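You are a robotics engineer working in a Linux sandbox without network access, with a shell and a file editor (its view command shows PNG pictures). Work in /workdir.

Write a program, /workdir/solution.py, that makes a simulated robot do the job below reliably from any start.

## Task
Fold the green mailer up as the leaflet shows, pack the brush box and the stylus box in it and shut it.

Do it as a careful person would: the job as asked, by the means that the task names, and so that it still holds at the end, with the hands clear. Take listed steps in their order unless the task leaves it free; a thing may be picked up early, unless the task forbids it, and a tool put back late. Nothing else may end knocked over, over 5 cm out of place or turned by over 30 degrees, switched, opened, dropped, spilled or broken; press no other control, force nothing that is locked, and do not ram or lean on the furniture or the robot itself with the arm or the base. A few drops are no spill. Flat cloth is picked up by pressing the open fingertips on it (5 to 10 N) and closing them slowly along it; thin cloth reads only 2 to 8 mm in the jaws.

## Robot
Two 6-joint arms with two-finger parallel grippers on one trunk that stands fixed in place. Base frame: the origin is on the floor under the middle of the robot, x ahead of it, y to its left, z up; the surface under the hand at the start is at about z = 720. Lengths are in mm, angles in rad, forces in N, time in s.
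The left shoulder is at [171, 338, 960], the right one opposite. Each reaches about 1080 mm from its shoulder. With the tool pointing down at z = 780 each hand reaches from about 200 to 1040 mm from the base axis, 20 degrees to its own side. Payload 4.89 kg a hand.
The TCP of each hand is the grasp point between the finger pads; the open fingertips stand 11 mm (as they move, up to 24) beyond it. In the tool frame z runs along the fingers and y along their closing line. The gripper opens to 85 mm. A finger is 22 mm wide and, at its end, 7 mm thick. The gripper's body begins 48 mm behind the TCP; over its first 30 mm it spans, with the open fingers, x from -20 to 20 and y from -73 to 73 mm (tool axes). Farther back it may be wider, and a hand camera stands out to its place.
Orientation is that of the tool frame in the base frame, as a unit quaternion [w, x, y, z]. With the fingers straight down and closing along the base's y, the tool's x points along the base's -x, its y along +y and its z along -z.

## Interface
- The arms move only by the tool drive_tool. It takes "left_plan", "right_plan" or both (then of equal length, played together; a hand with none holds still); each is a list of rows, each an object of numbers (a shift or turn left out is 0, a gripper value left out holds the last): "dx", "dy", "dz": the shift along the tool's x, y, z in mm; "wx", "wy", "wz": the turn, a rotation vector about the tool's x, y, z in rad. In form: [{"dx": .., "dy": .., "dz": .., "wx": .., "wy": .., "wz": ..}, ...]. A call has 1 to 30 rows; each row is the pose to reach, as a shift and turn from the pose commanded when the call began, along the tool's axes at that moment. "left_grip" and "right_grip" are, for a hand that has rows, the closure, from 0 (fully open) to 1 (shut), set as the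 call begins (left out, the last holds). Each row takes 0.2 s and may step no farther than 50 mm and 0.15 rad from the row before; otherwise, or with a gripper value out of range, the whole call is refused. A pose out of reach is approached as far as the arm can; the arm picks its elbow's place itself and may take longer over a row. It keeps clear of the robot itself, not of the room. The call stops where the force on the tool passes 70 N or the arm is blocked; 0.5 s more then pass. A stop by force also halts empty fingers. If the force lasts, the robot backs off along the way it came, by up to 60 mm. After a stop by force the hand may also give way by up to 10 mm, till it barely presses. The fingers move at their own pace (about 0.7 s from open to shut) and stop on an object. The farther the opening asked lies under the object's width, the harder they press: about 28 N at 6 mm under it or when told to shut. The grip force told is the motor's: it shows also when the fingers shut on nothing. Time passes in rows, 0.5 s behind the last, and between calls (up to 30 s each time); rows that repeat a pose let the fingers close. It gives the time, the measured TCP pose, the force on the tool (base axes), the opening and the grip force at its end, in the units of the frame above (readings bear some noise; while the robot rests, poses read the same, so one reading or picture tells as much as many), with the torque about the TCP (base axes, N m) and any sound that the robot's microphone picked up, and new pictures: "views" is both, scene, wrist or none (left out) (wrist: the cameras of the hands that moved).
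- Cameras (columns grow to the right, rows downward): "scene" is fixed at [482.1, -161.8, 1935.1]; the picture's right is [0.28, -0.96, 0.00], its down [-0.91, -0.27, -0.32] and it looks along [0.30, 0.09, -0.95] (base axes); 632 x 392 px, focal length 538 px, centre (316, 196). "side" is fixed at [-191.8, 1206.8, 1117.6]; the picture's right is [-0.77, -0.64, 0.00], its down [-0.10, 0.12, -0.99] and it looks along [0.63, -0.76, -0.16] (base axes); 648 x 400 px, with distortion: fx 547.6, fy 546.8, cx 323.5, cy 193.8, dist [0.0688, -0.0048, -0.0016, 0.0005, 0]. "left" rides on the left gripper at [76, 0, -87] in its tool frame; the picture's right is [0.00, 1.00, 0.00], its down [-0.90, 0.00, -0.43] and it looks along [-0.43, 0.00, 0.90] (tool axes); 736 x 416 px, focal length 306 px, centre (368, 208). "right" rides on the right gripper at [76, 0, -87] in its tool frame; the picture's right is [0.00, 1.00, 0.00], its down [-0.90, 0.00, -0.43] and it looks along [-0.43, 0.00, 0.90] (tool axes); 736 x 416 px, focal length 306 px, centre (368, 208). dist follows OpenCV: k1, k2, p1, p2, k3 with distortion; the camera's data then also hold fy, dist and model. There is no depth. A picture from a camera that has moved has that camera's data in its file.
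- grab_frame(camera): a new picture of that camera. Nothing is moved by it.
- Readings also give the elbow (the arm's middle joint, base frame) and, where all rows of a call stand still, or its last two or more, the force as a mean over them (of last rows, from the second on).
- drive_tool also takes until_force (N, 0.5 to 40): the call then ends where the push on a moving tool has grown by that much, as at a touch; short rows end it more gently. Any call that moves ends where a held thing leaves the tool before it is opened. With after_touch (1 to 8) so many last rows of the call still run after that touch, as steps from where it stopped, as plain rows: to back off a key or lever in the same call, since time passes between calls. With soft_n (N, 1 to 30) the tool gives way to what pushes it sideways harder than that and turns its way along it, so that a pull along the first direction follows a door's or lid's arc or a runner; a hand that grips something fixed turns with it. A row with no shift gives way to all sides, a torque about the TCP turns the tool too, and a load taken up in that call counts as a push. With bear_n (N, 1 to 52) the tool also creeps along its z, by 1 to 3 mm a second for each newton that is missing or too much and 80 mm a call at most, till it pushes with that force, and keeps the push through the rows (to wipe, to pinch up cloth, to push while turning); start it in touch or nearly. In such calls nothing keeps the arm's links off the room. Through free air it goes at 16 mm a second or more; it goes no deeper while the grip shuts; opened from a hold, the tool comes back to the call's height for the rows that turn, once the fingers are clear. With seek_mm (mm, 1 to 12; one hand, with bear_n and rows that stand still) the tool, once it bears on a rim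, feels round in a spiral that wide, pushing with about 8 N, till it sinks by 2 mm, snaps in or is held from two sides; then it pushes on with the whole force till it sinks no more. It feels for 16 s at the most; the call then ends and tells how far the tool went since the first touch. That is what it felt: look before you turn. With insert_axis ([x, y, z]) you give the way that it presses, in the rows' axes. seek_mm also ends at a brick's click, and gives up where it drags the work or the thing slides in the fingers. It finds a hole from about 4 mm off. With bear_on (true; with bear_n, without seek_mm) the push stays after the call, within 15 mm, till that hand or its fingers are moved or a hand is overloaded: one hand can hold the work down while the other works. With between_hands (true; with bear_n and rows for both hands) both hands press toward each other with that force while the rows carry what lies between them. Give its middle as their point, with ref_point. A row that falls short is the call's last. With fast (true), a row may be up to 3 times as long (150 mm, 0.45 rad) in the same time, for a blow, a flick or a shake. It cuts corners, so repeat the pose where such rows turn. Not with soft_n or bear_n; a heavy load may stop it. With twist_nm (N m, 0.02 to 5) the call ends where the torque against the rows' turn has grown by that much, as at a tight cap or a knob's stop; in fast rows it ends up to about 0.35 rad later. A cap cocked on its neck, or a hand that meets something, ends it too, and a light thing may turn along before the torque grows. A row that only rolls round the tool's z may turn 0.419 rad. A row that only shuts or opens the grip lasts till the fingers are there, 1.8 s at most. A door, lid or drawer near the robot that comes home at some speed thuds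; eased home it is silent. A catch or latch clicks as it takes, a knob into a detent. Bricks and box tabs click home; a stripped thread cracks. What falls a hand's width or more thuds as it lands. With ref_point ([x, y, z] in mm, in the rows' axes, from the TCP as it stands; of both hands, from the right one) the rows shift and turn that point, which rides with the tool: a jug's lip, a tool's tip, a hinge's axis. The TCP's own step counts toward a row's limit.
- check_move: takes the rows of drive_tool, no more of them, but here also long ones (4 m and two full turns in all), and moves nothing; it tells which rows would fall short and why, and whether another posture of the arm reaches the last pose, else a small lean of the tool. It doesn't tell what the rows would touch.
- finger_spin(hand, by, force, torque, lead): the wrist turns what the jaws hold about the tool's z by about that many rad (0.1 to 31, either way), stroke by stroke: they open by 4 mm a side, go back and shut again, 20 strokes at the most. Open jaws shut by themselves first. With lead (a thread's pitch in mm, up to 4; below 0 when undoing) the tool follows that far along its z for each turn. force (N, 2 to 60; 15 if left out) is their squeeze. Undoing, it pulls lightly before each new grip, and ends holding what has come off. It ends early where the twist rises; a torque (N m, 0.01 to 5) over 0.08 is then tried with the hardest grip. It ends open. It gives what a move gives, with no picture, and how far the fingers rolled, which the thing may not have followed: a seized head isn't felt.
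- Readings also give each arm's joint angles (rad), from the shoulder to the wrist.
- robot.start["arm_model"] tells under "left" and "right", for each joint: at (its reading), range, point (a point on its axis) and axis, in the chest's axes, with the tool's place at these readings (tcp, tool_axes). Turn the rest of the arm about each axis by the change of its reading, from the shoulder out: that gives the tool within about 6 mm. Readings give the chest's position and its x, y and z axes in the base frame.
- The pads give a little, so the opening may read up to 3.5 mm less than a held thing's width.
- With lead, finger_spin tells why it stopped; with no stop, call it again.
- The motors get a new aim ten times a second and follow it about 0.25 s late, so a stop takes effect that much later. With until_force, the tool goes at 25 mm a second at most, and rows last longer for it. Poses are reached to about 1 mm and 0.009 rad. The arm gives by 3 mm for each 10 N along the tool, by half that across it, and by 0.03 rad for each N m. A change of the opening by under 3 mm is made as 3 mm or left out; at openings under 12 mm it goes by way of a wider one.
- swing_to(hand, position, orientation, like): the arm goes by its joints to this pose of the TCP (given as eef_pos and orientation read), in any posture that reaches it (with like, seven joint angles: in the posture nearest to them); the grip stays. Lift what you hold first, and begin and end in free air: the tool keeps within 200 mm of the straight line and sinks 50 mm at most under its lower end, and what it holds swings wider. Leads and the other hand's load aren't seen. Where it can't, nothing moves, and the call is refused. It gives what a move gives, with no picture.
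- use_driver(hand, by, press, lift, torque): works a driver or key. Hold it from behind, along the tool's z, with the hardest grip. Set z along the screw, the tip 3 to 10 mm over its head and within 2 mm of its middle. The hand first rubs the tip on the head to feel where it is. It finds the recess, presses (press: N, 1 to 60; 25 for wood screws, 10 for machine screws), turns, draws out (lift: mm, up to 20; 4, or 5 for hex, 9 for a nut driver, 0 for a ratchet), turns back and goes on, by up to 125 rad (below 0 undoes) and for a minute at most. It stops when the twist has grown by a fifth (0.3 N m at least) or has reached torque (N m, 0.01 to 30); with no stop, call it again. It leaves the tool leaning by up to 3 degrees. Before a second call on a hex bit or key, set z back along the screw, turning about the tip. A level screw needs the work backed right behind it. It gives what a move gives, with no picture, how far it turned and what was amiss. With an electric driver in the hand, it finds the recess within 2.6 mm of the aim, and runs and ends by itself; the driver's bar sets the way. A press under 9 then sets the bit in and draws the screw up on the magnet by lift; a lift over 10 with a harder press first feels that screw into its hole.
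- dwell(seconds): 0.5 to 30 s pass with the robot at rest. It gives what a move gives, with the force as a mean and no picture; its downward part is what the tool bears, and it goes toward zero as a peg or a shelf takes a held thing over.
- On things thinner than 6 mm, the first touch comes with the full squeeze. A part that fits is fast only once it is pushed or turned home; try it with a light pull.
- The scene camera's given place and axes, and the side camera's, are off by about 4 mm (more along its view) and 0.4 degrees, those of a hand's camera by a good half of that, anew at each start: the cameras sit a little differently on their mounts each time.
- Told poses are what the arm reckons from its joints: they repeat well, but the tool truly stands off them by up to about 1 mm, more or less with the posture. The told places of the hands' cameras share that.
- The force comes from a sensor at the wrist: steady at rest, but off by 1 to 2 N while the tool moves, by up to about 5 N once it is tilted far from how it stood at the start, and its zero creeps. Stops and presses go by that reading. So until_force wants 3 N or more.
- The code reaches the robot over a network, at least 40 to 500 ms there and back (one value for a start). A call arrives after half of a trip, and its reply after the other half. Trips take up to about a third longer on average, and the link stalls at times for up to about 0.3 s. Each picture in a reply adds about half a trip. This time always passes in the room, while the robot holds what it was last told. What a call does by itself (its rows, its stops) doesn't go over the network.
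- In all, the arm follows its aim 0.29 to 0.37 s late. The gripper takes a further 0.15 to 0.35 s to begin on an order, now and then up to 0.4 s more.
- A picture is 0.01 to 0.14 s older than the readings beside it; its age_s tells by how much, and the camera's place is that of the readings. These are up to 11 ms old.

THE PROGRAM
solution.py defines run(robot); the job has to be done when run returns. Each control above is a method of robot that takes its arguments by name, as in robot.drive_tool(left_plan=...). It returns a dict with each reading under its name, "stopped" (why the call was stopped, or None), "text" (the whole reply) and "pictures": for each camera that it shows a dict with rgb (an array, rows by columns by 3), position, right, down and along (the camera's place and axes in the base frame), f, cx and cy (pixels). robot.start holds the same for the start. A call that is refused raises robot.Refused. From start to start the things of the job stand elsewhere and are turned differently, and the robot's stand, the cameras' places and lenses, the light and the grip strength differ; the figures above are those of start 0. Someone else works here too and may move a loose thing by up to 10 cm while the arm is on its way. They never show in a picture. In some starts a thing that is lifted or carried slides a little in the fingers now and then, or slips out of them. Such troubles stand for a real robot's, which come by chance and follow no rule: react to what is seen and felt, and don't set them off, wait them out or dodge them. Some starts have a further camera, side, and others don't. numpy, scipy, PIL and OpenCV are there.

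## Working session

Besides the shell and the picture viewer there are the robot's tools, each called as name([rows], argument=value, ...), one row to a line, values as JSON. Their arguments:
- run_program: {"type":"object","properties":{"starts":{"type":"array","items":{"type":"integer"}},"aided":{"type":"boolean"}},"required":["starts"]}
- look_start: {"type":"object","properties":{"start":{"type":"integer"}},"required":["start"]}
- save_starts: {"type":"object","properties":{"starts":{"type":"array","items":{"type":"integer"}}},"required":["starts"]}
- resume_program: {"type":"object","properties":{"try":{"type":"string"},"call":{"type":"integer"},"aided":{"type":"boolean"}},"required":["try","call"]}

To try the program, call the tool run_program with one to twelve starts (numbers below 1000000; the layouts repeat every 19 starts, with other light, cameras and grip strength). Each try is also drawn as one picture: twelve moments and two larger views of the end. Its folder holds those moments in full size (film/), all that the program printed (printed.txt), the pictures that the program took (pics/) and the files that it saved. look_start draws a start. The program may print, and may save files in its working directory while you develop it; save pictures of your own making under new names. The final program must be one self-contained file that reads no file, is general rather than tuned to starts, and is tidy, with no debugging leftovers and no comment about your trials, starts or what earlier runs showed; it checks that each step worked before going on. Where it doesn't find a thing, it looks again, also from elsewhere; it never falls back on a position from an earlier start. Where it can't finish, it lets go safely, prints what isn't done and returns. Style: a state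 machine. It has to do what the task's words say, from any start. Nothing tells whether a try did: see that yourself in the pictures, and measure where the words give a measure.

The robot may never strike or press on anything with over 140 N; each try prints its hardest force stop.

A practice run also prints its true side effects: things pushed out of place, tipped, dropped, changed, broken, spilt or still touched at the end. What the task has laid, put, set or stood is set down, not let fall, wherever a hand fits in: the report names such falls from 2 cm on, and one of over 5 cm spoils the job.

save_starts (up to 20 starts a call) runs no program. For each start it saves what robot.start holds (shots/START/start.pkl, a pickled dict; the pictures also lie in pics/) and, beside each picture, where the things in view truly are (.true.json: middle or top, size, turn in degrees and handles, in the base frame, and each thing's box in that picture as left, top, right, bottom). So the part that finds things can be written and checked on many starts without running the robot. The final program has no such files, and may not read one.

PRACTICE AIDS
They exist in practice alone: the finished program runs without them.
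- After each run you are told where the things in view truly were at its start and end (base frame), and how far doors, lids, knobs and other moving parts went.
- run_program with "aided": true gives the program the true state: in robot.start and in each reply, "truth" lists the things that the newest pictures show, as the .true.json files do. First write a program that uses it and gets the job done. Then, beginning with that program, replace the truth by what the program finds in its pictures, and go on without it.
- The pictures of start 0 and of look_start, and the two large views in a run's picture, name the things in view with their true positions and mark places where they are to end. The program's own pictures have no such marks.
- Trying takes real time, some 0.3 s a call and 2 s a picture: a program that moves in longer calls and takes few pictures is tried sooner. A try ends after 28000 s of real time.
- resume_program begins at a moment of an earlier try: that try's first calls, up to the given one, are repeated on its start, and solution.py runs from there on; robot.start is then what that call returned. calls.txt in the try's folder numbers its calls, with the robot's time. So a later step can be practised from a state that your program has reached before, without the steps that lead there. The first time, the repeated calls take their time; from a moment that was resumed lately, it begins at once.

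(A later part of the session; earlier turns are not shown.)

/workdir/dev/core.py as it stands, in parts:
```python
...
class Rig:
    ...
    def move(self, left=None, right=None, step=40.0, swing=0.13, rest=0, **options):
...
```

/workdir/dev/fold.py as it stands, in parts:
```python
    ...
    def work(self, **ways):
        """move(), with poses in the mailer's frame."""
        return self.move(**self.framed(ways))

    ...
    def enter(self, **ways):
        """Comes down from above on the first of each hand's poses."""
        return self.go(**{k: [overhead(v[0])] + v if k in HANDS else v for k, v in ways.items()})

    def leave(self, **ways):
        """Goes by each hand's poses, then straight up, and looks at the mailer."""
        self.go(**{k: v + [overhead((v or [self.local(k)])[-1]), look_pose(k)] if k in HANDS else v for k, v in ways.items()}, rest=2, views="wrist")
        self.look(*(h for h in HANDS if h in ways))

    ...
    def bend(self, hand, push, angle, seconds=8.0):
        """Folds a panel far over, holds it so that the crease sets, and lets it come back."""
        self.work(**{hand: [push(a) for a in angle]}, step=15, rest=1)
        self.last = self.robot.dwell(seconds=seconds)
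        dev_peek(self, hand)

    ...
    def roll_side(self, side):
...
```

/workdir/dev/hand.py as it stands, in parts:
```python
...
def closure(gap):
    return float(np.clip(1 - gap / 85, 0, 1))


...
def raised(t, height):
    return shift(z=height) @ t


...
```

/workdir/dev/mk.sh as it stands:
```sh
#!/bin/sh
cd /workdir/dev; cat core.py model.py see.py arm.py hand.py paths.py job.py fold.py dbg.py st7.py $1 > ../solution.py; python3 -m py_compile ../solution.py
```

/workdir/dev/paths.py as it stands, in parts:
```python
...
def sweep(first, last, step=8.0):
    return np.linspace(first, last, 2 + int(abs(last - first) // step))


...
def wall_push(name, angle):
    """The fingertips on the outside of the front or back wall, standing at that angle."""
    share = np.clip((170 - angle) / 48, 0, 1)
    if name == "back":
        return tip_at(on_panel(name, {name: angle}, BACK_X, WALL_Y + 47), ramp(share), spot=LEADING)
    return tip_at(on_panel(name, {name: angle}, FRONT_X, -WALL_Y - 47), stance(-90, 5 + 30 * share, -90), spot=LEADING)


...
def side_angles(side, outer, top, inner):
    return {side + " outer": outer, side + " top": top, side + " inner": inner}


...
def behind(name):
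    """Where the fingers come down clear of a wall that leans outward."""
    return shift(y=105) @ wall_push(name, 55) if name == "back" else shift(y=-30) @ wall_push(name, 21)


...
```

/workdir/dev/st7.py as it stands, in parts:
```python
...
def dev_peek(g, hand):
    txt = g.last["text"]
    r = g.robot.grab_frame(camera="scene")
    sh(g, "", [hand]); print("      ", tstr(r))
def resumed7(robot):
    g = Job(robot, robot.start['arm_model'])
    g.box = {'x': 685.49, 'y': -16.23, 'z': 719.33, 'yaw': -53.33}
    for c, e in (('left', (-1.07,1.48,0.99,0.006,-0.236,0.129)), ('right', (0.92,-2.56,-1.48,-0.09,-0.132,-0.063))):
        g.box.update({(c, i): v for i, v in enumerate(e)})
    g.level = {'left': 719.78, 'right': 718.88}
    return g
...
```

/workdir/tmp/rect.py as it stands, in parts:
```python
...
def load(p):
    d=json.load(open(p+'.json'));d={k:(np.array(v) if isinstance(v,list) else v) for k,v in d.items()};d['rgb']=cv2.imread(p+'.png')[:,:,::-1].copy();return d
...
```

```bash
cd /workdir/dev && cat see.py arm.py dbg.py st7.py e7.py
```

```text
# ---------------------------------------------------------------- seeing

def project(view, points):
    d = np.asarray(points, float) - view["position"]
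    depth = np.maximum(d @ view["along"], 1.0)
    return np.stack([view["cx"] - 0.5 + view["f"] * (d @ view["right"]) / depth,
                     view["cy"] - 0.5 + view["f"] * (d @ view["down"]) / depth], -1)


def sample(image, pixels):
    """The image at a table of pixel places; not a number outside of it."""
    return cv2.remap(image.astype(np.float32), pixels.astype(np.float32), None, cv2.INTER_LINEAR, borderValue=(np.nan,) * 4)


def greenness(rgb):
    """About 1 on the green card, 0 on wood and on the card's cut edges."""
    r, g, b = np.moveaxis(cv2.GaussianBlur(rgb.astype(np.float32), (0, 0), 0.7), -1, 0)
    total = r + g + b + 20
    hue = (g - r) / total
    card = (hue > 0.04) & ((g - b) / total > 0.04)
    wood = (hue < -0.035) & ((r - b) / total > 0.11)
    high = np.median(hue[card]) if card.sum() > 200 else 0.15
    low = np.median(hue[wood]) if wood.sum() > 200 else -0.12
    level = np.clip((hue - low) / (high - low), 0, 1.1)
    return np.where((g - b) / total < 0.015, np.minimum(level, 0.4), level)


def edge_samples(spacing=5.0):
    """Points along every panel's outline: panel, place, outward normal, whether the card is cut there."""
    rows = []
    for index, name in enumerate(PANELS):
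        flat = np.array(PANELS[name][3], float)
        others = [np.array(p[3], np.float32) for n, p in PANELS.items() if n != name]
        sense = np.sign(cv2.contourArea(flat.astype(np.float32), True))
        for a, b in zip(flat, np.roll(flat, -1, 0)):
            length = np.linalg.norm(b - a)
            normal = sense * np.array([b[1] - a[1], a[0] - b[0]]) / length
            count = max(1, round(length / spacing))
            for s in (np.arange(count) + 0.5) / count:
                p = a + s * (b - a)
                cut = all(cv2.pointPolygonTest(o, tuple(p + 0.7 * normal), False) < 0 for o in others)
                rows.append([index, *p, *normal, cut])
    rows = np.array(rows)
    return rows[:, 0].astype(int), rows[:, 1:3], rows[:, 3:5], rows[:, 5] > 0


def panel_masks():
    masks = []
    for name in PANELS:
        mask = np.zeros((1200, 1200), np.uint8)
        cv2.fillPoly(mask, [np.round(outline(name)[:, :2] * 2 + 600).astype(np.int32)], 1)
        masks.append(mask > 0)
    return masks


EDGE_PANEL, EDGE_POINT, EDGE_NORMAL, EDGE_CUT = edge_samples()
PANEL_MASKS = panel_masks()


def floor_pose(state):
    return shift(state["x"], state["y"], state["z"]) @ turn(UP, state["yaw"])


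def placed_panels(state):
    floor = floor_pose(state)
    return np.array([floor @ t for t in panel_poses(state).values()])


def first_hit(panels, eye, points, skip=None):
    """How far before each point (mm) the line of sight first meets a panel; -inf where it meets none."""
    rays = points - eye
    length = np.linalg.norm(rays, axis=1)
    ahead = np.full(len(points), -np.inf)
    for index, (t, mask) in enumerate(zip(panels, PANEL_MASKS)):
        origin, way = (eye - t[:3, 3]) @ t[:3, :3], rays @ t[:3, :3]
        s = (MID - origin[2]) / np.where(abs(way[:, 2]) < 1e-6, 1e-6, way[:, 2])
        cell = np.clip((origin[:2] + s[:, None] * way[:, :2]) * 2 + 600.5, 0, 1199).astype(int)
        hit = mask[cell[:, 1], cell[:, 0]] & (s > 0)
        if skip is not None:
            hit &= skip != index
        ahead = np.where(hit, np.maximum(ahead, (1 - s) * length), ahead)
    return ahead


def corrected(view, state):
    """The view with its camera's mounting error, as far as the state knows it, taken out."""
    error = np.array([state.get((view["camera"], i), 0.0) for i in range(6)])
    axes = np.column_stack([view["right"], view["down"], view["along"]])
    turned = axes @ Rotation.from_rotvec(np.radians(error[3:])).as_matrix()
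    return dict(view, position=view["position"] + axes @ error[:3], right=turned[:, 0], down=turned[:, 1], along=turned[:, 2])


def edge_places(panels, chosen, faces):
    t = panels[EDGE_PANEL[chosen]]
    return np.einsum("nij,nj->ni", t[:, :3, :3], np.column_stack([EDGE_POINT[chosen], faces])) + t[:, :3, 3]


def match_edges(view, state, reach):
    """Pairs the model's edges that should show in a view with the nearest drop of green, within reach mm."""
    view, panels = corrected(view, state), placed_panels(state)
    t, eye = panels[EDGE_PANEL], view["position"]
    faces = np.where(np.einsum("ni,ni->n", eye - t[:, :3, 3], t[:, :3, 2]) > MID, CARD, 0.0)
    points = edge_places(panels, slice(None), faces)
    outward = np.einsum("nij,nj->ni", t[:, :3, :2], EDGE_NORMAL)
    pixels = project(view, points)
    along = project(view, points + np.cross(t[:, :3, 2], outward)) - pixels
    out = project(view, points + outward) - pixels
    normals = along[:, ::-1] * (1, -1) / (np.linalg.norm(along, axis=1, keepdims=True) + 1e-9)
    normals *= np.sign(np.einsum("ni,ni->n", normals, out))[:, None]
    scale = view["f"] / np.maximum((points - eye) @ view["along"], 1.0)
    beyond = points + (normals[:, :1] * view["right"] + normals[:, 1:] * view["down"]) * (1.5 + 2 / scale[:, None])
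    rim = np.einsum("ni,ni->n", project(view, edge_places(panels, slice(None), CARD - faces)) - pixels, normals)
    shows = (first_hit(panels, eye, beyond) == -np.inf) | (EDGE_CUT & (rim > 1.6))
    shows &= first_hit(panels, eye, points - outward, EDGE_PANEL) < 2.0
    shows &= first_hit(panels, eye, beyond, EDGE_PANEL) < 3.0
    shows &= np.einsum("ni,ni->n", out, normals) > 0.12 * scale
    shows &= np.isfinite(sample(view["green"], pixels[None])[0])
    chosen = np.flatnonzero(shows)
    if not len(chosen):
        return None
    pixels, normals, scale = pixels[chosen], normals[chosen], scale[chosen]
    limit = np.maximum(reach * scale, 2.0)
    steps = np.arange(-math.ceil(min(limit.max(), 40)) - 2, math.ceil(min(limit.max(), 40)) + 2.1, 0.5)
    profile = sample(view["green"], pixels[:, None] + steps[None, :, None] * normals[:, None])
    drop = np.nan_to_num(profile[:, :-4] - profile[:, 4:]) * (np.nan_to_num(np.fmax(profile[:, :-4], np.roll(profile, 2, 1)[:, :-4])) > 0.7)
    steps = steps[2:-2]
    best = np.argmax(drop * np.clip(1.3 - 0.6 * (steps / limit[:, None]) ** 2, 0, 1) * (abs(steps) <= limit[:, None]), 1)
    near = np.clip(best[:, None] + np.arange(-2, 3), 0, len(steps) - 1)
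    weights = np.maximum(np.take_along_axis(drop, near, 1), 1e-3) ** 3
    offset = (steps[near] * weights).sum(1) / weights.sum(1)
    found = weights[:, 2] > 0.16 ** 3
    return dict(expected=chosen, chosen=chosen[found], faces=faces[chosen][found], normals=normals[found],
                pixels=(pixels + offset[:, None] * normals)[found], scale=scale[found])


def fit(views, state, free, reaches=(10, 6, 4, 2.5, 2, 2)):
    """Moves the free values (name -> how far each may be off) till the model's edges lie on those seen.

    Returns the new state and, for each panel, how many of its edge points should show and how many agree."""
    state, names = dict(state), list(free)
    start = np.array([state.get(n, 0.0) for n in names])
    spread = np.array([free[n] for n in names], float)

    def misses(values, pairs):
        trial = {**state, **dict(zip(names, values))}
        panels = placed_panels(trial)
        return np.concatenate([np.einsum("ni,ni->n", project(corrected(v, trial), edge_places(panels, m["chosen"], m["faces"])) - m["pixels"], m["normals"])
                               for v, m in pairs] + [np.zeros(0)])

    values = start.copy()
    for reach in reaches:
        pairs = [(v, m) for v in views if (m := match_edges(v, state, reach))]
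        scale = np.concatenate([m["scale"] for _, m in pairs] + [np.zeros(0)])
        miss = misses(values, pairs)
        slopes = np.column_stack([(misses(values + 0.05 * e, pairs) - miss) / 0.05 for e in np.eye(len(names))])
        change = np.zeros(len(names))
        for _ in range(4):
            weight = 0.3 / (1 + ((miss + slopes @ change) / np.maximum(0.3 * reach * scale, 0.7)) ** 2)
            change = -np.linalg.solve(slopes.T @ (slopes * weight[:, None]) + np.diag(spread ** -2),
                                      slopes.T @ (miss * weight) + (values - start) * spread ** -2)
        values += change
        state.update(zip(names, map(float, values)))
    agree = abs(misses(values, pairs)) < np.maximum(1.5 * scale, 1.0)
    expected = np.bincount(np.concatenate([EDGE_PANEL[m["expected"]] for _, m in pairs] + [np.zeros(0, int)]), minlength=len(PANELS))
    agreed = np.bincount(np.concatenate([EDGE_PANEL[m["chosen"]] for _, m in pairs] + [np.zeros(0, int)])[agree], minlength=len(PANELS))
    return state, dict(zip(PANELS, zip(expected.tolist(), agreed.tolist())))


def agreement(tally, names=PANELS):
    return sum(tally[n][1] for n in names) / max(sum(tally[n][0] for n in names), 1)


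def search_blank(views, table):
    """The flat blank's rough pose, by trying every turn of its shape on a plan of the table."""
    cell, x0, y0 = 5.0, 250.0, -650.0
    x, y = np.meshgrid(np.arange(x0, 1350, cell), np.arange(y0, 650, cell))
    plane = np.stack([x, y, np.full_like(x, table + CARD)], -1)
    plan = np.clip(sum(np.nan_to_num(np.clip(4 * (sample(v["green"], project(v, plane)) - 0.5), -1, 1)) for v in views), -1, 1)
    best = (-1, None)
    for yaw in range(-180, 180, 4):
        shape = np.zeros((121, 121), np.uint8)
        for name in PANELS:
            cv2.fillPoly(shape, [np.round((apply(turn(UP, yaw), outline(name))[:, :2] / cell + 60) * 16).astype(np.int32)], 1, shift=4)
        pattern = 2.0 * shape - cv2.dilate(shape, np.ones((9, 9), np.uint8))
        score = cv2.filter2D(plan, -1, pattern.astype(np.float32), borderType=cv2.BORDER_CONSTANT) / abs(pattern).sum()
        row, column = np.unravel_index(score.argmax(), score.shape)
        if score[row, column] > best[0]:
            best = (float(score[row, column]), dict(x=x0 + cell * column, y=y0 + cell * row, z=table, yaw=float(yaw)))
    return best


# ---------------------------------------------------------------- the arms

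def tip_length(gap):
    """How far the fingertips stand beyond the TCP."""
    return 24.2 - 0.92 * (57.15 - math.sqrt(57.15 ** 2 - (gap / 2 - 5) ** 2))


def gripper_parts(gap):
    """The gripper as the corners of convex parts, in the tool frame."""
    tip, pad = tip_length(gap), gap / 2
    knuckle = (63 + 10 * gap / 85, -66 - 24 * gap / 85)

    def block(x, corners, x0=0.0):
        return np.array([(x0 + s * x, y, z) for s in (-1, 1) for y, z in corners], float)

    def drum(radius, near, far):
        return np.array([(radius * math.cos(a), radius * math.sin(a), z) for a in np.arange(16) * math.pi / 8 for z in (near, far)])

    finger = [block(11, [(pad, tip), (pad + 6.5, tip), (pad + 6.5, tip - 38), (pad, tip - 38)]),
              block(8.5, [(pad + 6, tip - 7.5), (pad + 12.5, tip - 7.5), (pad + 13, tip - 40), (pad + 6, tip - 40)]),
              block(13.5, [(pad + 1, tip - 38), (pad + 14, tip - 38), (pad + 30, tip - 53), (pad + 25, tip - 62), (pad + 1, tip - 52)]),
              block(7, [(pad + 18, tip - 50), (pad + 30, tip - 50), knuckle, (40, -95), (25, -80)]),
              block(20, [(pad + 2, tip - 44), (pad + 14, tip - 48), (20, -90), (6, -85)])]
    return finger + [p * (1, -1, 1) for p in finger] + [
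        block(16, [(-28, -49), (28, -49), (43, -85), (38, -106), (-38, -106), (-43, -85)]),
        drum(38, -103, -200), drum(52, -195, -295),
        block(12, [(-18, -84), (18, -84), (18, -124), (-18, -124)], -47),
        block(19, [(-16, -85), (16, -85), (16, -118), (-16, -118)], 82),
        block(17, [(-8, -103), (8, -103), (8, -128), (-8, -128)], 52)]


class Arm:
    """One arm's kinematics."""

    def __init__(self, model, chest):
        self.at, self.range = np.array(model["at"]), np.array(model["range"])
        self.joints = [i for i, axis in enumerate(model["axis"]) if any(axis)]
        self.axes, self.points = np.array(model["axis"]), np.array(model["point"]) + chest
        self.tool = pose(np.array(model["tcp"]) + chest, np.array(model["tool_axes"]).T)

    def forward(self, q):
        t, axes, points = np.eye(4), [], []
        for i in self.joints:
            axes.append(t[:3, :3] @ self.axes[i])
            points.append(apply(t, self.points[i]))
            t = t @ turn(self.axes[i], math.degrees(q[i] - self.at[i]), self.points[i])
        return t @ self.tool, np.array(axes), np.array(points)

    def inverse(self, goal, q):
        """The joint angles for a pose, reached from q without a change of posture; None where there are none."""
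        q = np.array(q, float)
        for _ in range(40):
            t, axes, points = self.forward(q)
            miss = np.r_[(goal[:3, 3] - t[:3, 3]) / 300, t[:3, :3] @ rotvec(t, goal)]
            if np.linalg.norm(miss) < 2e-3:
                return q
            slopes = np.vstack([np.cross(axes, t[:3, 3] - points).T / 300, axes.T])
            change = np.linalg.solve(slopes.T @ slopes + 1e-3 * np.eye(6), slopes.T @ miss)
            q[self.joints] += change * min(1.0, 0.4 / abs(change).max())
            q = np.clip(q, *self.range.T)
        return None
np.set_printoptions(precision=1, suppress=True, linewidth=200)
SHORT = {"front wall": "F", "back wall": "B", "left front ear": "lfe", "right front ear": "rfe", "left back ear": "lbe", "right back ear": "rbe", "left outer wall": "lo", "right outer wall": "ro", "left wall top": "lt", "right wall top": "rt", "left inner wall": "li", "right inner wall": "ri", "lid": "lid", "tuck flap": "tuck", "left lid wing": "lw", "right lid wing": "rw"}
def truth_of(r):
    t = r.get("truth") or []
    if isinstance(t, dict): t = t.get("things", [])
    return {x["name"]: x for x in t}
def tstr(r):
    T = truth_of(r); s = ""
    if "green mailer" in T: m = T["green mailer"]; s += f"M{[round(x) for x in m['centre']]} yaw{m['yaw']:.0f} t{m['tilt']} "
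    return s + " ".join(f"{v}={T['green mailer '+k]['now']:.0f}" for k, v in SHORT.items() if "green mailer " + k in T and abs(T['green mailer '+k]['now']) > 0.7)
def true_M(r):
    m = truth_of(r)["green mailer"]
    return shift(m["centre"][0], m["centre"][1], 720) @ turn(UP, m["yaw"])
def show(g, tag, hands=HANDS, M=None, tip=24):
    s = f"[{g.last['time_s']:.0f}] {tag}:"
    Mi = np.eye(4) if M is None else np.linalg.inv(M)
    for h in hands:
        s += f" {h[0].upper()} p{apply(Mi @ g.measured(h), [0,0,tip])} f{Mi[:3,:3] @ g.force(h)} g{g.gap(h):.1f}"
    if g.last.get("stopped"): s += " STOP " + str(g.last["stopped"])[:60]
    for l in g.last["text"].split("\n"):
        if any(w in l for w in ("reach", "sound", "click", "thud", "heard", "short")): s += " | " + l[:150]
    if g.last.get("pictures"): s += "\n      " + tstr(g.last)
    print(s)
def tip(p, z=(0,0,-1), x=(-1,0,0), d=24):
    A = axes_of(z, x)
    return pose(np.asarray(p, float) - d * A[:, 2], A)
CAM = pose((76,0,-87), axes_of([-0.4315,0,0.9021],[-0.9021,0,-0.4315]))
def campose(c, target, down):
    return pose(c, axes_of(np.array(target,float)-c, down)) @ np.linalg.inv(CAM)
def lean(deg, az):
    a, t = math.radians(az), math.radians(deg)
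    return np.array([-math.sin(t)*math.cos(a), -math.sin(t)*math.sin(a), -math.cos(t)])
import pickle as _pk
TNAME = {"front": "front wall", "back": "back wall", "lid": "lid", "tuck": "tuck flap"}
for _s in HANDS:
    TNAME.update({_s + " front ear": _s + " front ear", _s + " back ear": _s + " back ear", _s + " outer": _s + " outer wall", _s + " top": _s + " wall top", _s + " inner": _s + " inner wall", _s + " wing": _s + " lid wing"})
TRUST = True
def true_state(r, old):
    T = truth_of(r); st = {}
    for n, t in TNAME.items():
        if "green mailer " + t in T: st[n] = T["green mailer " + t]["now"]
    if "green mailer" in T:
        m = T["green mailer"]; A = [(0, 0)]; B = [m["centre"][:2]]; P = panel_poses({**old, **st})
        for n, t in TNAME.items():
            if n in st and " ear" not in n and "wing" not in n:
                A.append(apply(P[n], (*PANELS[n][1], MID))[:2]); B.append(T["green mailer " + t]["pivot"][:2])
        A, B = np.array(A, float), np.array(B, float); a, b = A - A.mean(0), B - B.mean(0)
        yaw = math.degrees(math.atan2((a[:, 0] * b[:, 1] - a[:, 1] * b[:, 0]).sum(), (a * b).sum())) if len(A) > 3 else m["yaw"]
        c = B.mean(0) - turn(UP, yaw)[:2, :2] @ A.mean(0)
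        st.update(x=c[0], y=c[1], yaw=yaw)
    return st
def dev_look(g, hands):
    st = true_state(g.last, g.box)
    if not st: return
    _pk.dump((g.views(*hands), dict(g.box), st), open("look_%04d.pkl" % g.last["time_s"], "wb"))
    print(f"[{g.last['time_s']:.0f}] look {agreement(g.tally):.2f}", " ".join(f"{SHORT.get(TNAME.get(k), k)}={v:.1f}({g.box.get(k, 0) - v:+.1f})" for k, v in st.items() if k in g.box or abs(v) > 1.5))
    if TRUST: g.box.update({k: v for k, v in st.items() if k in g.box and k in TNAME})
def dev_peek(g, hand):
    txt = g.last["text"]
    r = g.robot.grab_frame(camera="scene")
    sh(g, "", [hand]); print("      ", tstr(r))
def resumed7(robot):
    g = Job(robot, robot.start['arm_model'])
    g.box = {'x': 685.49, 'y': -16.23, 'z': 719.33, 'yaw': -53.33}
    for c, e in (('left', (-1.07,1.48,0.99,0.006,-0.236,0.129)), ('right', (0.92,-2.56,-1.48,-0.09,-0.132,-0.063))):
        g.box.update({(c, i): v for i, v in enumerate(e)})
    g.level = {'left': 719.78, 'right': 718.88}
    return g
def sh(g, tag, hands=HANDS):
    show(g, tag, hands, g.floor())
SLOW = False
def run(robot):
    global SLOW
    g = resumed7(robot); g.box.update({'x': 684.8, 'y': -16.3, 'yaw': -51.8, 'back': 74, 'lid': 13, 'tuck': 0, 'front': 89, 'right front ear': 91, 'right back ear': 89, 'left front ear': 93, 'left back ear': 95})
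    g.lift_side('left')
    g.roll_side('left')
```

```bash
cd /workdir && ls runs/ runs/025_start7 runs/025_start7/pics | head -100; cat runs/025_start7/printed.txt | tail -70; tail -45 runs/025_start7/calls.txt
```

```text
runs/:
002_start0
003_start7
004_start7
005_start7
006_start7
007_start7
008_start7
009_start3
009_start7
010_start7
011_start7
012_start7
013_start7
014_start7
015_start7
016_start7
017_start7
018_start7
019_start7
020_start7
021_start7
022_start7
023_start7
024_start7
025_start7

runs/025_start7:
calls.txt
film
film.png
look_0394.pkl
look_0433.pkl
pics
printed.txt
solution.py

runs/025_start7/pics:
187_left.json
187_left.png
197_scene.json
197_scene.png
198_left.json
198_left.png
201_scene.json
201_scene.png
203_scene.json
203_scene.png
205_scene.json
205_scene.png
207_scene.json
207_scene.png
209_scene.json
209_scene.png
211_scene.json
211_scene.png
213_scene.json
213_scene.png
215_scene.json
215_scene.png
217_scene.json
217_scene.png
219_scene.json
219_scene.png
221_scene.json
221_scene.png
223_scene.json
223_scene.png
225_scene.json
225_scene.png
226_left.json
226_left.png
[373] table 0.1: L p[-229.2  -18.9    0.6] f[-1.1 -0.8  7.8] g0.0
[376] edge 3.1 7.5: L p[-220.6  -18.9    0.6] f[-7.7 -0.1  2.3] g0.0
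[391] : L p[-108.5  -19.7  119.3] f[-1.1 -0.6  0.6] g0.0
       M[684, -15, 721] yaw-52 t0 F=90 B=74 lfe=93 rfe=91 lbe=95 rbe=89 lo=80 lt=7 li=7 lw=1
[394] look 0.75 F=89.6(-1.5) B=74.5(-0.9) lid=12.5(+1.5) lfe=93.1(-3.3) lbe=94.7(-3.6) lo=43.0(-0.5) rfe=91.2(-0.2) rbe=88.6(+1.9) x=683.9(+1.7) y=-15.4(-0.5) yaw=-52.1(+0.4)
[401] : L p[-149.5   -5.2   53.5] f[-2.9  0.7 -0.1] g76.0
       M[684, -15, 722] yaw-52 t0 F=90 B=74 lfe=93 rfe=91 lbe=95 rbe=89 lo=69 lt=2 li=2 lw=1
[403] : L p[-110.1   -6.2   70.5] f[-3.2  1.   0.2] g76.0
       M[684, -15, 722] yaw-52 t0 F=90 B=74 lfe=93 rfe=91 lbe=95 rbe=89 lo=90 lt=4 li=3 lw=1
[405] : L p[-95.   -5.9  61.1] f[-4.6  0.5  2.2] g76.3
       M[684, -15, 721] yaw-52 t0 F=90 B=74 lfe=93 rfe=91 lbe=95 rbe=89 lo=91 lt=16 li=13 lw=1
[408] : L p[-75.7  -6.2  55.3] f[-4.5  0.6  1.2] g85.6
       M[684, -15, 721] yaw-52 t0 F=90 B=74 lfe=93 rfe=91 lbe=95 rbe=89 lo=91 lt=36 li=13 lid=12 lw=1
[410] : L p[-67.   -7.1  48.3] f[-2.9  0.   1.1] g85.2
       M[684, -15, 721] yaw-52 t0 F=90 B=74 lfe=93 rfe=91 lbe=95 rbe=89 lo=90 lt=57 li=12 lid=12 lw=1
[413] : L p[-65.3  -7.8  42.3] f[-1.2  0.7  1.8] g70.4
       M[684, -15, 721] yaw-52 t0 F=90 B=75 lfe=93 rfe=91 lbe=99 rbe=89 lo=90 lt=68 li=23 lid=12 lw=1
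[415] : L p[-67.9  -8.1  32.6] f[-0.5 -0.5  2.4] g60.1
       M[684, -15, 721] yaw-52 t0 F=90 B=75 lfe=93 rfe=91 lbe=100 rbe=89 lo=90 lt=65 li=50 lid=12 lw=1
[418] : L p[-72.9  -9.6  25.4] f[0.6 0.1 2.7] g48.0
       M[684, -15, 721] yaw-52 t0 F=90 B=75 lfe=93 rfe=91 lbe=90 rbe=89 lo=88 lt=65 li=71 lid=12 lw=1
[420] : L p[-78.   -9.1  21.4] f[ 1.5 -1.   2.4] g35.3 STOP stopped in row 5 (left hand): the held thing left the tool; 
       M[683, -15, 722] yaw-52 t0 F=90 B=75 lfe=93 rfe=91 lbe=89 rbe=89 lo=88 lt=60 li=91 lid=12 lw=1
[422] : L p[-81.4  -9.9  20.3] f[3.9 0.3 4.5] g23.9
       M[682, -14, 721] yaw-52 t0 F=90 B=75 lfe=92 rfe=91 lbe=89 rbe=89 lo=89 lt=56 li=104 lid=12 lw=1
[424] : L p[-84.  -10.2  19.1] f[3.9 0.2 2. ] g18.3
       M[683, -14, 721] yaw-52 t0 F=90 B=76 lfe=91 rfe=91 lbe=89 rbe=89 lo=90 lt=54 li=114 lw=1
[426] : L p[-86.   -9.9  18.9] f[-3.7  0.8  4.3] g9.6
       M[684, -16, 722] yaw-52 t0 F=90 B=76 lfe=90 rfe=91 lbe=90 rbe=89 lo=90 lt=56 li=122 lw=1
[429] : L p[-85.4  -9.1  18.7] f[ 1.9 -0.7  0.4] g31.9
       M[683, -15, 722] yaw-52 t0 F=90 B=77 lfe=90 rfe=91 lbe=89 rbe=89 lo=90 lt=46 li=116 lw=1
[434] look 0.54 F=89.6(+1.1) B=76.8(-0.6) lid=12.4(+1.4) lfe=90.0(+3.1) lbe=86.6(+8.1) li=68.6(+21.4) rfe=91.2(+0.0) rbe=88.6(+1.4) x=680.5(+6.0) y=-10.9(-5.0) yaw=-52.1(+0.6)
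141 343.4 s drive_tool
142 347.6 s drive_tool
143 352.1 s drive_tool
144 360.7 s dwell
145 360.8 s grab_frame
146 363.0 s drive_tool
147 367.5 s drive_tool
148 370.9 s drive_tool
149 372.6 s drive_tool
150 373.8 s drive_tool
151 375.7 s drive_tool
152 377.2 s drive_tool
153 383.9 s drive_tool
154 385.6 s drive_tool
155 391.2 s dwell
156 391.4 s grab_frame
157 394.2 s drive_tool
158 398.5 s drive_tool
159 400.8 s drive_tool
160 400.9 s grab_frame
161 403.3 s drive_tool
162 403.4 s grab_frame
163 405.4 s drive_tool
164 405.4 s grab_frame
165 407.8 s drive_tool
166 407.9 s grab_frame
167 409.9 s drive_tool
168 410.0 s grab_frame
169 412.6 s drive_tool
170 412.7 s grab_frame
171 415.2 s drive_tool
172 415.4 s grab_frame
173 417.7 s drive_tool
174 417.8 s grab_frame
175 420.4 s drive_tool
176 420.5 s grab_frame
177 422.2 s drive_tool
178 422.4 s grab_frame
179 424.1 s drive_tool
180 424.2 s grab_frame
181 426.4 s drive_tool
182 426.5 s grab_frame
183 429.3 s drive_tool
184 429.4 s grab_frame
185 433.8 s drive_tool
```

View /workdir/runs/025_start7/film.png

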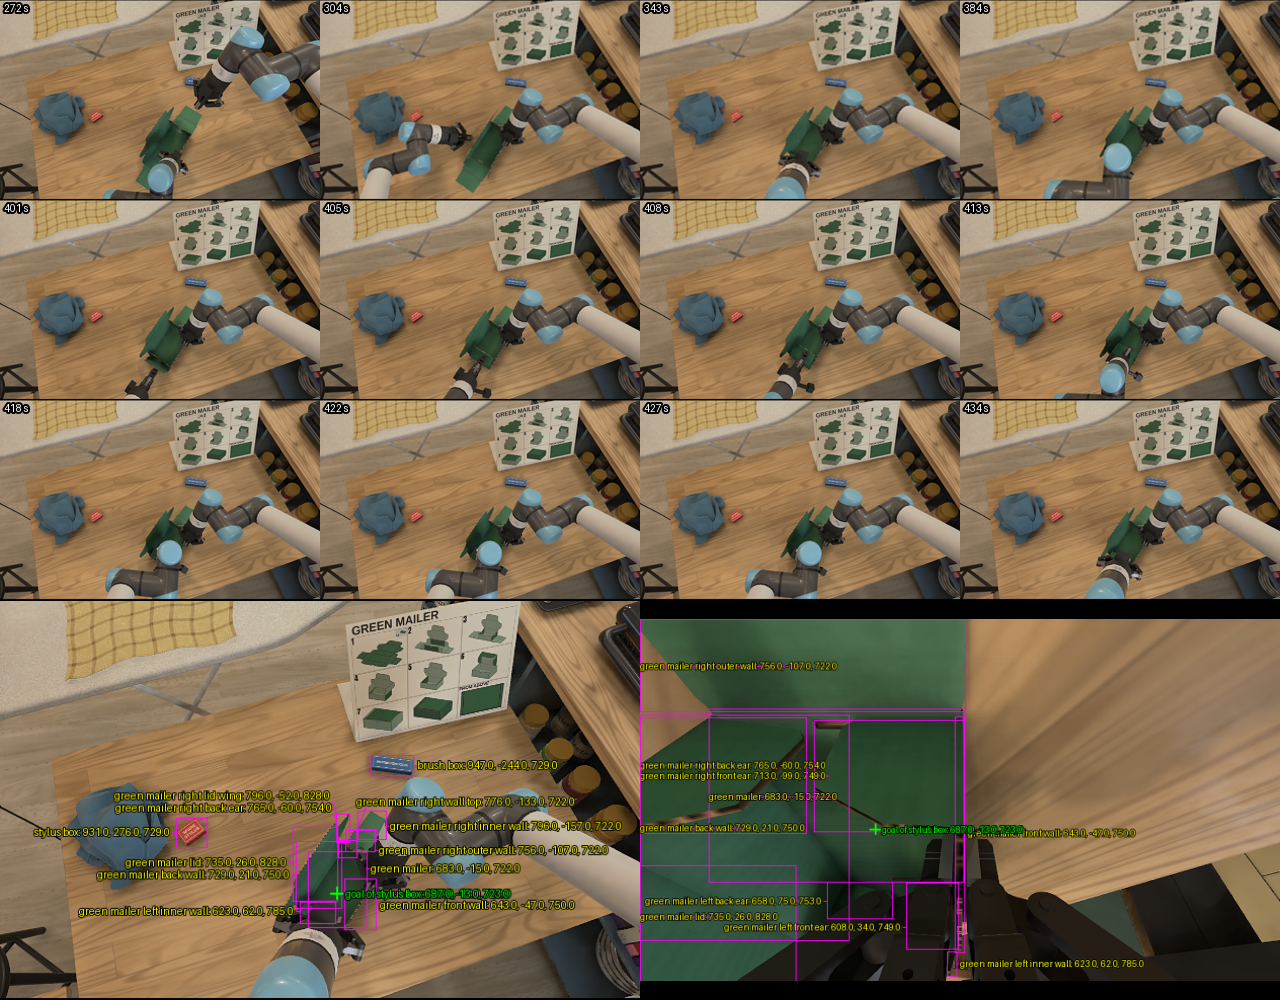

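```bash
cd /workdir && cat dev/mont.py; cat dev/fake.py; cat dev/ld.py; cat tmp/t5.py; cat dev/dry.py; python3 - <<'E'
import json
t=json.load(open('/workdir/runs/025_start7/pics/226_left.json'))
print({k:(v if k!='truth' else '') for k,v in t.items()})
E
```

```text
import sys,cv2,numpy as np,glob,os
# usage: mont.py run cols scale name1 name2 ...   (name may have :x0,y0,x1,y1 crop)
run=sorted(glob.glob(f'/workdir/runs/{int(sys.argv[1]):03d}_*'))[0];cols=int(sys.argv[2]);sc=float(sys.argv[3])
ims=[]
for n in sys.argv[4:]:
    n,_,c=n.partition(':')
    fs=sorted(glob.glob(f'{run}/pics/{n}.png')+glob.glob(f'{run}/{n}.png'))
    for f in fs:
        im=cv2.imread(f)
        if f.endswith(('left.png','right.png')): im=cv2.rotate(im,cv2.ROTATE_180)
        if c: x0,y0,x1,y1=map(int,c.split(','));im=im[y0:y1,x0:x1]
        im=cv2.resize(im,None,fx=sc,fy=sc,interpolation=cv2.INTER_CUBIC if sc>1 else cv2.INTER_AREA)
        im=(255*(im/255.)**0.8).astype('u1')
        cv2.putText(im,os.path.basename(f)[:-4],(3,14),0,.5,(0,255,255),1);ims.append(im)
H=max(i.shape[0] for i in ims);W=max(i.shape[1] for i in ims)
ims=[cv2.copyMakeBorder(i,0,H-i.shape[0],0,W-i.shape[1],0) for i in ims]
while len(ims)%cols:ims.append(ims[0]*0)
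cv2.imwrite('/workdir/tmp/a.png',np.vstack([np.hstack(ims[i:i+cols]) for i in range(0,len(ims),cols)]))
# kinematic stand-in for the robot: records every row, checks reach and clearances
import pickle,sys
from scipy.spatial import ConvexHull,cKDTree
_pts={}
def gripper_points(gap):
    k=round(gap)
    if k not in _pts:
        P=[];N=[]
        for i,part in enumerate(gripper_parts(gap)):
            H=ConvexHull(part);sp=2.5 if i<10 and i%5<3 else 6
            for a,b,c in part[H.simplices]:
                n=int(max(np.linalg.norm(a-b),np.linalg.norm(a-c),np.linalg.norm(b-c))/sp)+1
                u,v=np.meshgrid(np.arange(n+1)/n,np.arange(n+1)/n);m=u+v<=1+1e-9
                q=a+u[m,None]*(b-a)+v[m,None]*(c-a);P.append(q);N+=[i]*len(q)
        P=np.vstack(P);_,ix=np.unique(np.round(P/2),axis=0,return_index=True);_pts[k]=(P[ix],np.array(N)[ix])
    return _pts[k]
PART=['pad','back','foll','link','inlink']*2+['palm','body','wrist','block','cam','brk']
PD=[cv2.distanceTransform((~m).astype('u1'),cv2.DIST_L2,5)/2 for m in PANEL_MASKS]
def clear(T,gap,angles,lim=8):
    """T in the mailer frame; returns {panel:(distance,part)}"""
    P,N=gripper_points(gap);P=apply(T,P);out={}
    i=P[:,2].argmin()
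    if P[i,2]<lim:out['table']=(P[i,2],PART[N[i]])
    for (n,t),D in zip(panel_poses(angles).items(),PD):
        q=(P-t[:3,3])@t[:3,:3];c=np.clip(q[:,:2]*2+600.5,0,1199).astype(int)
        d=np.hypot(D[c[:,1],c[:,0]],np.maximum(abs(q[:,2]-MID)-MID,0));i=d.argmin()
        if d[i]<lim:
            parts=sorted({PART[j] for j in N[d<max(d[i]+0.5,1.5)]});out[n]=(d[i],'+'.join(parts))
    return out
def hh(Ta,ga,Tb,gb):
    A,NA=gripper_points(ga);B,NB=gripper_points(gb);d,j=cKDTree(apply(Tb,B)).query(apply(Ta,A[::2]));i=d.argmin();return d[i],PART[NA[::2][i]]+'/'+PART[NB[j[i]]]
S0=pickle.load(open('/workdir/shots/7/start.pkl','rb'))
ARMS={h:Arm(S0['arm_model'][h],np.array(S0['chest position'])) for h in HANDS}
WORK=shift(*WORK_PLACE,720)@turn(UP,WORK_YAW)
def ik(h,T):
    q=np.array(S0[h+'_joint angles']);a=ARMS[h].forward(q)[0];prev=a
    for w in passage(h,a,WORK@T):
        for s in(.5,1):
            q2=ARMS[h].inverse(blend(prev,w,s),q)
            if q2 is not None:q=q2
        prev=w
    return q2
def report(tag,angles,L=None,R=None,gl=0,gr=0,lim=8):
    s=tag+':'
    for h,T,g in(('left',L,gl),('right',R,gr)):
        if T is None:continue
        q=ik(h,T);s+=f" {h[0].upper()}["+('NOIK' if q is None else f"e{q[3]:.2f} w{q[4]:.1f} {q[5]:.1f} {q[6]:.1f}")+'] '+' '.join(f"{n}:{d:.0f}({p})" for n,(d,p) in clear(T,g,angles,lim).items())
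    if L is not None and R is not None:s+=' HH %.0f %s'%hh(L,gl,R,gr)
    print(s)
def draw(angles,hands,az,el,size=330,scale=0.9,c=(0,20,90),tag=''):
    v=heading(az)*math.cos(math.radians(el))+UP*math.sin(math.radians(el));r=heading(az+90);u=np.cross(v,r)
    polys=[]
    for n,t in panel_poses(angles).items():
        polys.append((apply(t,outline(n)),np.array([60,160,60])*(0.5+0.5*abs(t[:3,2]@unit([.3,.5,.8])))))
    for (T,g),col in zip(hands,((200,120,60),(60,120,200))):
        if T is None:continue
        for part in gripper_parts(g):
            H=ConvexHull(part)
            for s,e in zip(H.simplices,H.equations):polys.append((apply(T,part[s]),np.array(col)*(0.5+0.5*abs(T[:3,:3]@e[:3]@unit([.3,.5,.8])))))
    im=np.full((size,size,3),235,'u1');Z=np.full((size,size),-1e9);gx,gy=np.meshgrid(np.arange(size),np.arange(size))
    for P,col in polys:
        P=P-c;q=np.c_[size/2+scale*P@r,size/2-scale*P@u];m=np.zeros((size,size),'u1');cv2.fillPoly(m,[np.round(q).astype('i4')],1);m=m>0
        if not m.any():continue
        k=np.linalg.lstsq(np.c_[q,np.ones(len(q))],P@v,rcond=None)[0];z=np.clip(k[0]*gx[m]+k[1]*gy[m]+k[2],(P@v).min(),(P@v).max());w=z>Z[m]
        iy,ix=gy[m][w],gx[m][w];Z[iy,ix]=z[w];im[iy,ix]=col
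    cv2.putText(im,tag,(3,14),0,.5,(0,0,0));return im
def sheet(ims,cols,f='/workdir/tmp/a.png'):
    ims=list(ims)
    while len(ims)%cols:ims.append(ims[0]*0)
    cv2.imwrite(f,np.vstack([np.hstack(ims[i:i+cols]) for i in range(0,len(ims),cols)]))
import os
exec(''.join(open(f'/workdir/dev/{n}.py').read() for n in('core','model','see','arm','hand','paths','job','fold','dbg','fake')))
exec(open('/workdir/dev/ld.py').read())
A=dict(back=80,lid=12.8,front=89)
for sd in HANDS:
  for w in('front','back'):A[f'{sd} {w} ear']=92
for side in HANDS:
  for st in ROLL:
    t=roll_over(side,*st);o,b,l,g=st;top=min(b,90)
    lo=apply(t,(0,np.sign(SIDES[side]*t[0,1])*g/2,tip_length(g)))
    print(lo.round(),end=' ')
    k=dict(L=t,gl=g,R=wall_grip('right'),gr=3) if side=='left' else dict(R=t,gr=g,L=wall_grip('left'),gl=3)
    report(str(st),{**A,**side_angles(side,o,top,b-top)},lim=5,**k)
  for a in (0,30,60,86):
    t=side_edge(side)(a,3)
    k=dict(L=t,R=wall_grip('right'),gr=3) if side=='left' else dict(R=t,L=wall_grip('left'),gl=3)
    report(str(a),{**A,**side_angles(side,a,0,0)},lim=5,**k)
# kinematic dry run of solution.py: catches code errors, row limits, unreachable rows and near misses in travel()
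import sys,pickle,io,contextlib
exec(open('/workdir/solution.py').read())
exec(open('/workdir/dev/fake.py').read())
R=Rotation
S=pickle.load(open(f'/workdir/shots/{os.environ.get("ST",7) if "os" in globals() else 7}/start.pkl','rb'))
err=lambda *a:sys.stderr.write(' '.join(map(str,a))+'\n')
def fit(views,state,free,reaches=None):return dict(state),{n:(10,10) for n in PANELS}
CUR=[None,None]
_tr=Job.travel
def _travel(s,*a,**k):
    import traceback
    CUR[:]=s,[f.lineno for f in traceback.extract_stack() if f.name not in('go','_travel','<module>')][-1]
    try:return _tr(s,*a,**k)
    finally:CUR[0]=None
Job.travel=_travel
class Dry:
    class Refused(Exception):pass
    def __init__(s):
        s.start=S;s.r=dict(S);s.t=0;s.n=0
        s.arms=ARMS
        s.q={h:np.array(S[h+'_joint angles']) for h in s.arms}
        s.T={h:pose(S[h+'_eef_pos'],R.from_quat(np.roll(S[h+'_orientation'],-1)).as_matrix()) for h in s.arms}
        for h in s.T:s.r[h+'_finger_gap']=0.
    def out(s,**k):
        r=dict(s.r,time_s=s.t,stopped=None,text='',pictures={});r.update(k)
        for h,T in s.T.items():
            r[h+'_eef_pos']=list(T[:3,3]);r[h+'_orientation']=list(np.roll(R.from_matrix(T[:3,:3]).as_quat(),1));r[h+'_joint angles']=list(s.q[h])
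            low=apply(T,gripper_parts(r[h+'_finger_gap'])[0])[:,2].min()
            r[h+'_wrist_force']=[0,0,max(0,722-low)*2.7]
            if -3<low-719.5<1.2:r[h+"_wrist_force"]=T[:3,0]*22
        return r
    def drive_tool(s,**k):
        s.n+=1;n=0;log={}
        for h in s.T:
            rows=k.get(h+'_plan')
            if not rows:continue
            assert 1<=len(rows)<=30 and n in(0,len(rows));n=len(rows);a=s.T[h];p=a;bad=0;log[h]=[]
            if h+'_grip' in k:assert 0<=k[h+'_grip']<=1;s.r[h+'_finger_gap']=85*(1-k[h+'_grip'])
            for w in rows:
                b=a@pose([w.get(x,0) for x in('dx','dy','dz')],R.from_rotvec([w.get(x,0) for x in('wx','wy','wz')]).as_matrix())
                assert np.linalg.norm(b[:3,3]-p[:3,3])<=50 and np.linalg.norm(rotvec(p,b))<=.15
                q=s.arms[h].inverse(b,s.q[h]);p=b;log[h].append(b)
                if q is None:bad+=1
                else:s.q[h]=q
            if bad:err(f'call {s.n} {h}: {bad}/{n} rows out of reach, end {p[:3,3].round()} q {s.q[h].round(1)}')
            s.T[h]=p
        if CUR[0]:
            g=CUR[0];Mi=np.linalg.inv(g.floor());worst={}
            for i in range(n):
                P={h:Mi@(log[h][i] if h in log else s.T[h]) for h in s.T};gp={h:s.r[h+'_finger_gap'] for h in s.T}
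                for h in log:
                    for nm,(d,part) in clear(P[h],gp[h],g.box,5).items():
                        if nm not in('table','floor') or d<-1.5:worst[h,nm]=min(worst.get((h,nm),(99,)),(round(d),part,i))
                if np.linalg.norm(P['left'][:3,3]-P['right'][:3,3])<330:
                    d,part=hh(P['left'],gp['left'],P['right'],gp['right'])
                    if d<20:worst['HH']=min(worst.get('HH',(99,)),(round(d),part,i))
            if worst:err(f'call {s.n} line {CUR[1]} rows {n}:',worst)
        s.t+=.2*n+.9
        return s.out(stopped='touch' if 'until_force' in k else None)
    def grab_frame(s,camera):return s.out(pictures={camera:S['pictures'][camera]})
    def dwell(s,seconds):s.t+=seconds;return s.out()
d=Dry()
with contextlib.redirect_stdout(sys.stdout if len(sys.argv)>1 else io.StringIO()):run(d)
print('dry ok',d.n,'calls',round(d.t),'s')
{'position': [503.4, 119.2, 1075.0], 'right': [0.5977, 0.8016, -0.0027], 'down': [0.4999, -0.3701, 0.783], 'along': [0.6267, -0.4695, -0.622], 'f': 305.9, 'cx': 368.0, 'cy': 208.0, 'age_s': 0.129}
```

```bash
cd /workdir/dev && cat > e8.py <<'E'
def run(robot):
    g = resumed7(robot); g.box.update({'x': 684.0, 'y': -15.6, 'yaw': -52.0, 'back': 74, 'lid': 13, 'tuck': 0, 'front': 89, 'right front ear': 91, 'right back ear': 89, 'left front ear': 93, 'left back ear': 95})
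    if robot.start["time_s"] > 420:
        g.box.update(side_angles("left", 90.0, 56.0, 120.0))
        t = g.aim["left"]
        for d in (3, 6, 9, 12):
            g.move(left=raised(t, -d), step=1.5, rest=1); print(g.last["text"][-200:] if d == 12 else ""); dev_peek(g, "left")
        g.move(left=raised(t, -10), left_grip=closure(32), rest=4); dev_peek(g, "left")
        g.move(left=raised(t, 70)); dev_peek(g, "left")
    else:
        g.box.update(side_angles("left", 43.0, 0.0, 0.0))
        g.enter(left=[behind("back")], left_grip=1)
        g.bend("left", lambda a: wall_push("back", a), sweep(55, 96, 12), 1.0)
        g.work(left=[wall_push("back", 70), behind("back")])
        g.box["back"] = 84
        g.leave(left=[])
        g.roll_side('left')
E
./mk.sh e8.py
```

```text
(no output)
```

resume_program(try="025_start7", call=181, aided=true)

```text
start 7: the program ran to its end; ended at 436 s after 12 calls; force stops 0; side effects: post box front is still touched; post box left inner is still touched; picture: runs/026_start7/film.png
truly, at the start (base frame, mm): green mailer middle [826.0, -2.0, 721.0], turned 91.0 degrees; brush box middle [947.0, -244.0, 729.0], turned 63.0 degrees; green mailer inside top [822.0, -2.0, 723.0], turned 91.0 degrees; stylus box middle [931.0, 276.0, 729.0], turned -68.0 degrees; green mailer left lid wing middle [667.0, -102.0, 721.0], turned to 0.0 degrees (shut 90.0, open 0.0); green mailer left inner wall middle [828.0, -183.0, 721.0], turned to -0.0 degrees (shut 90.0, open 0.0); green mailer left back ear middle [748.0, -110.0, 721.0], turned to 0.0 degrees (shut 90.0, open 0.0); green mailer left wall top middle [827.0, -152.0, 721.0], turned to -0.0 degrees (shut 90.0, open 0.0); green mailer left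 outer wall middle [827.0, -119.0, 721.0], turned to -0.0 degrees (shut 90.0, open 0.0); green mailer right lid wing middle [665.0, 94.0, 721.0], turned to 0.0 degrees (shut 90.0, open 0.0); green mailer right inner wall middle [823.0, 180.0, 721.0], turned to -0.0 degrees (shut 90.0, open 0.0); green mailer lid middle [666.0, -4.0, 721.0], turned to -0.0 degrees (shut 90.0, open 0.0); green mailer right back ear middle [745.0, 105.0, 721.0], turned to 0.0 degrees (shut 90.0, open 0.0); green mailer tuck flap middle [591.0, -5.0, 721.0], turned to -0.0 degrees (shut 90.0, open 0.0); green mailer right wall top middle [824.0, 148.0, 721.0], turned to -0.0 degrees (shut 90.0, open 0.0); green mailer back wall middle [745.0, -3.0, 721.0], turned to -0.0 degrees (shut 90.0, open 0.0)
truly, at the end (base frame, mm): green mailer middle [681.0, -11.0, 731.0], turned -51.0 degrees; brush box middle [947.0, -244.0, 729.0], turned 63.0 degrees; green mailer inside top [685.0, -8.0, 733.0], turned -51.0 degrees; stylus box middle [931.0, 276.0, 729.0], turned -68.0 degrees; green mailer left inner wall middle [630.0, 54.0, 803.0], turned to 72.9 degrees (shut 90.0, open 0.0); green mailer front wall middle [643.0, -46.0, 760.0], turned to 89.3 degrees (shut 90.0, open 0.0); green mailer left wall top middle [612.0, 77.0, 797.0], turned to 36.6 degrees (shut 90.0, open 0.0); green mailer right front ear middle [713.0, -97.0, 750.0], turned to 91.1 degrees (shut 90.0, open 0.0); green mailer left front ear middle [608.0, 35.0, 769.0], turned to 89.9 degrees (shut 90.0, open 0.0); green mailer left outer wall middle [619.0, 68.0, 768.0], turned to 58.5 degrees (shut 90.0, open 0.0); green mailer left back ear middle [658.0, 75.0, 772.0], turned to 86.6 degrees (shut 90.0, open 0.0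); green mailer left lid wing middle [677.0, 95.0, 849.0], turned to 1.3 degrees (shut 90.0, open 0.0); green mailer right back ear middle [764.0, -58.0, 753.0], turned to 88.5 degrees (shut 90.0, open 0.0); green mailer right outer wall middle [754.0, -102.0, 722.0], turned to 6.5 degrees (shut 90.0, open 0.0); green mailer lid middle [738.0, 19.0, 837.0], turned to 12.1 degrees (shut 90.0, open 0.0); green mailer back wall middle [728.0, 23.0, 760.0], turned to 78.1 degrees (shut 90.0, open 0.0)
truly, parts that move: green mailer left lid wing turns from 90 (shut) to 0 (open) degrees: 0 at the start, 0 to 1.3 on the way, 1.3 at the end; green mailer left inner wall turns from 90 (shut) to 0 (open) degrees: -0 at the start, -0 to 122.5 on the way, 72.9 at the end; green mailer left back ear turns from 90 (shut) to 0 (open) degrees: 0 at the start, 0 to 99.9 on the way, 86.6 at the end; green mailer left wall top turns from 90 (shut) to 0 (open) degrees: -0 at the start, -0 to 68.4 on the way, 36.6 at the end; green mailer left outer wall turns from 90 (shut) to 0 (open) degrees: -0 at the start, -0 to 90.6 on the way, 58.5 at the end; green mailer right lid wing turns from 90 (shut) to 0 (open) degrees: 0 at the start, 0 to 0 on the way, 0 at the end; green mailer right inner wall turns from 90 (shut) to 0 (open) degrees: -0 at the start, -0 to 0.3 on the way, 0.3 at the end; green mailer lid turns from 90 (shut) to 0 (open) degrees: -0 at the start, -0 to 12.5 on the way, 12.1 at the end

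[428] : L p[-84.7  -9.3  18.9] f[-5.4  0.1 10.7] g9.6
       M[684, -16, 722] yaw-52 t0 F=90 B=77 lfe=90 rfe=91 lbe=90 rbe=89 lo=90 lt=57 li=122 lw=1

[429] : L p[-84.5  -9.3  18.8] f[-7.6 -0.6 17.5] g9.3
       M[684, -16, 722] yaw-52 t0 F=90 B=77 lfe=90 rfe=91 lbe=90 rbe=89 lo=90 lt=57 li=122 lw=1

[431] : L p[-84.5  -9.2  18.6] f[-6.7 -0.2 20.7] g9.3
       M[684, -16, 722] yaw-52 t0 F=90 B=77 lfe=90 rfe=91 lbe=90 rbe=89 lo=90 lt=58 li=121 lw=1
elbow: [357.0, -359.9, 1258.1]
left joints allow a turn about the tool's z of: [4.014, -1.92]
chest position: [-0.5, -0.2, 960.1]
chest axes: [[1.0, 0.0, 0.0005], [0.0, 1.0, 0.0], [-0.0005, 0.0, 1.0]]
[432] : L p[-84.3  -9.   16.1] f[-7.7 -0.7 22.8] g9.3
       M[684, -16, 722] yaw-52 t0 F=90 B=78 lfe=90 rfe=91 lbe=90 rbe=89 lo=90 lt=58 li=121 lw=1
[434] : L p[-83.3 -10.1   7.9] f[ 1.3 -0.3  0.4] g32.5
       M[683, -15, 722] yaw-52 t0 F=90 B=78 lfe=90 rfe=91 lbe=89 rbe=89 lo=90 lt=51 li=113 lw=1
[436] : L p[-84.6  -9.6  88.2] f[-0.1 -0.4  0.1] g32.5
       M[681, -11, 731] yaw-51 t6 F=89 B=78 lfe=90 rfe=91 lbe=87 rbe=88 lo=58 ro=6 lt=36 li=73 lid=12 lw=1
```

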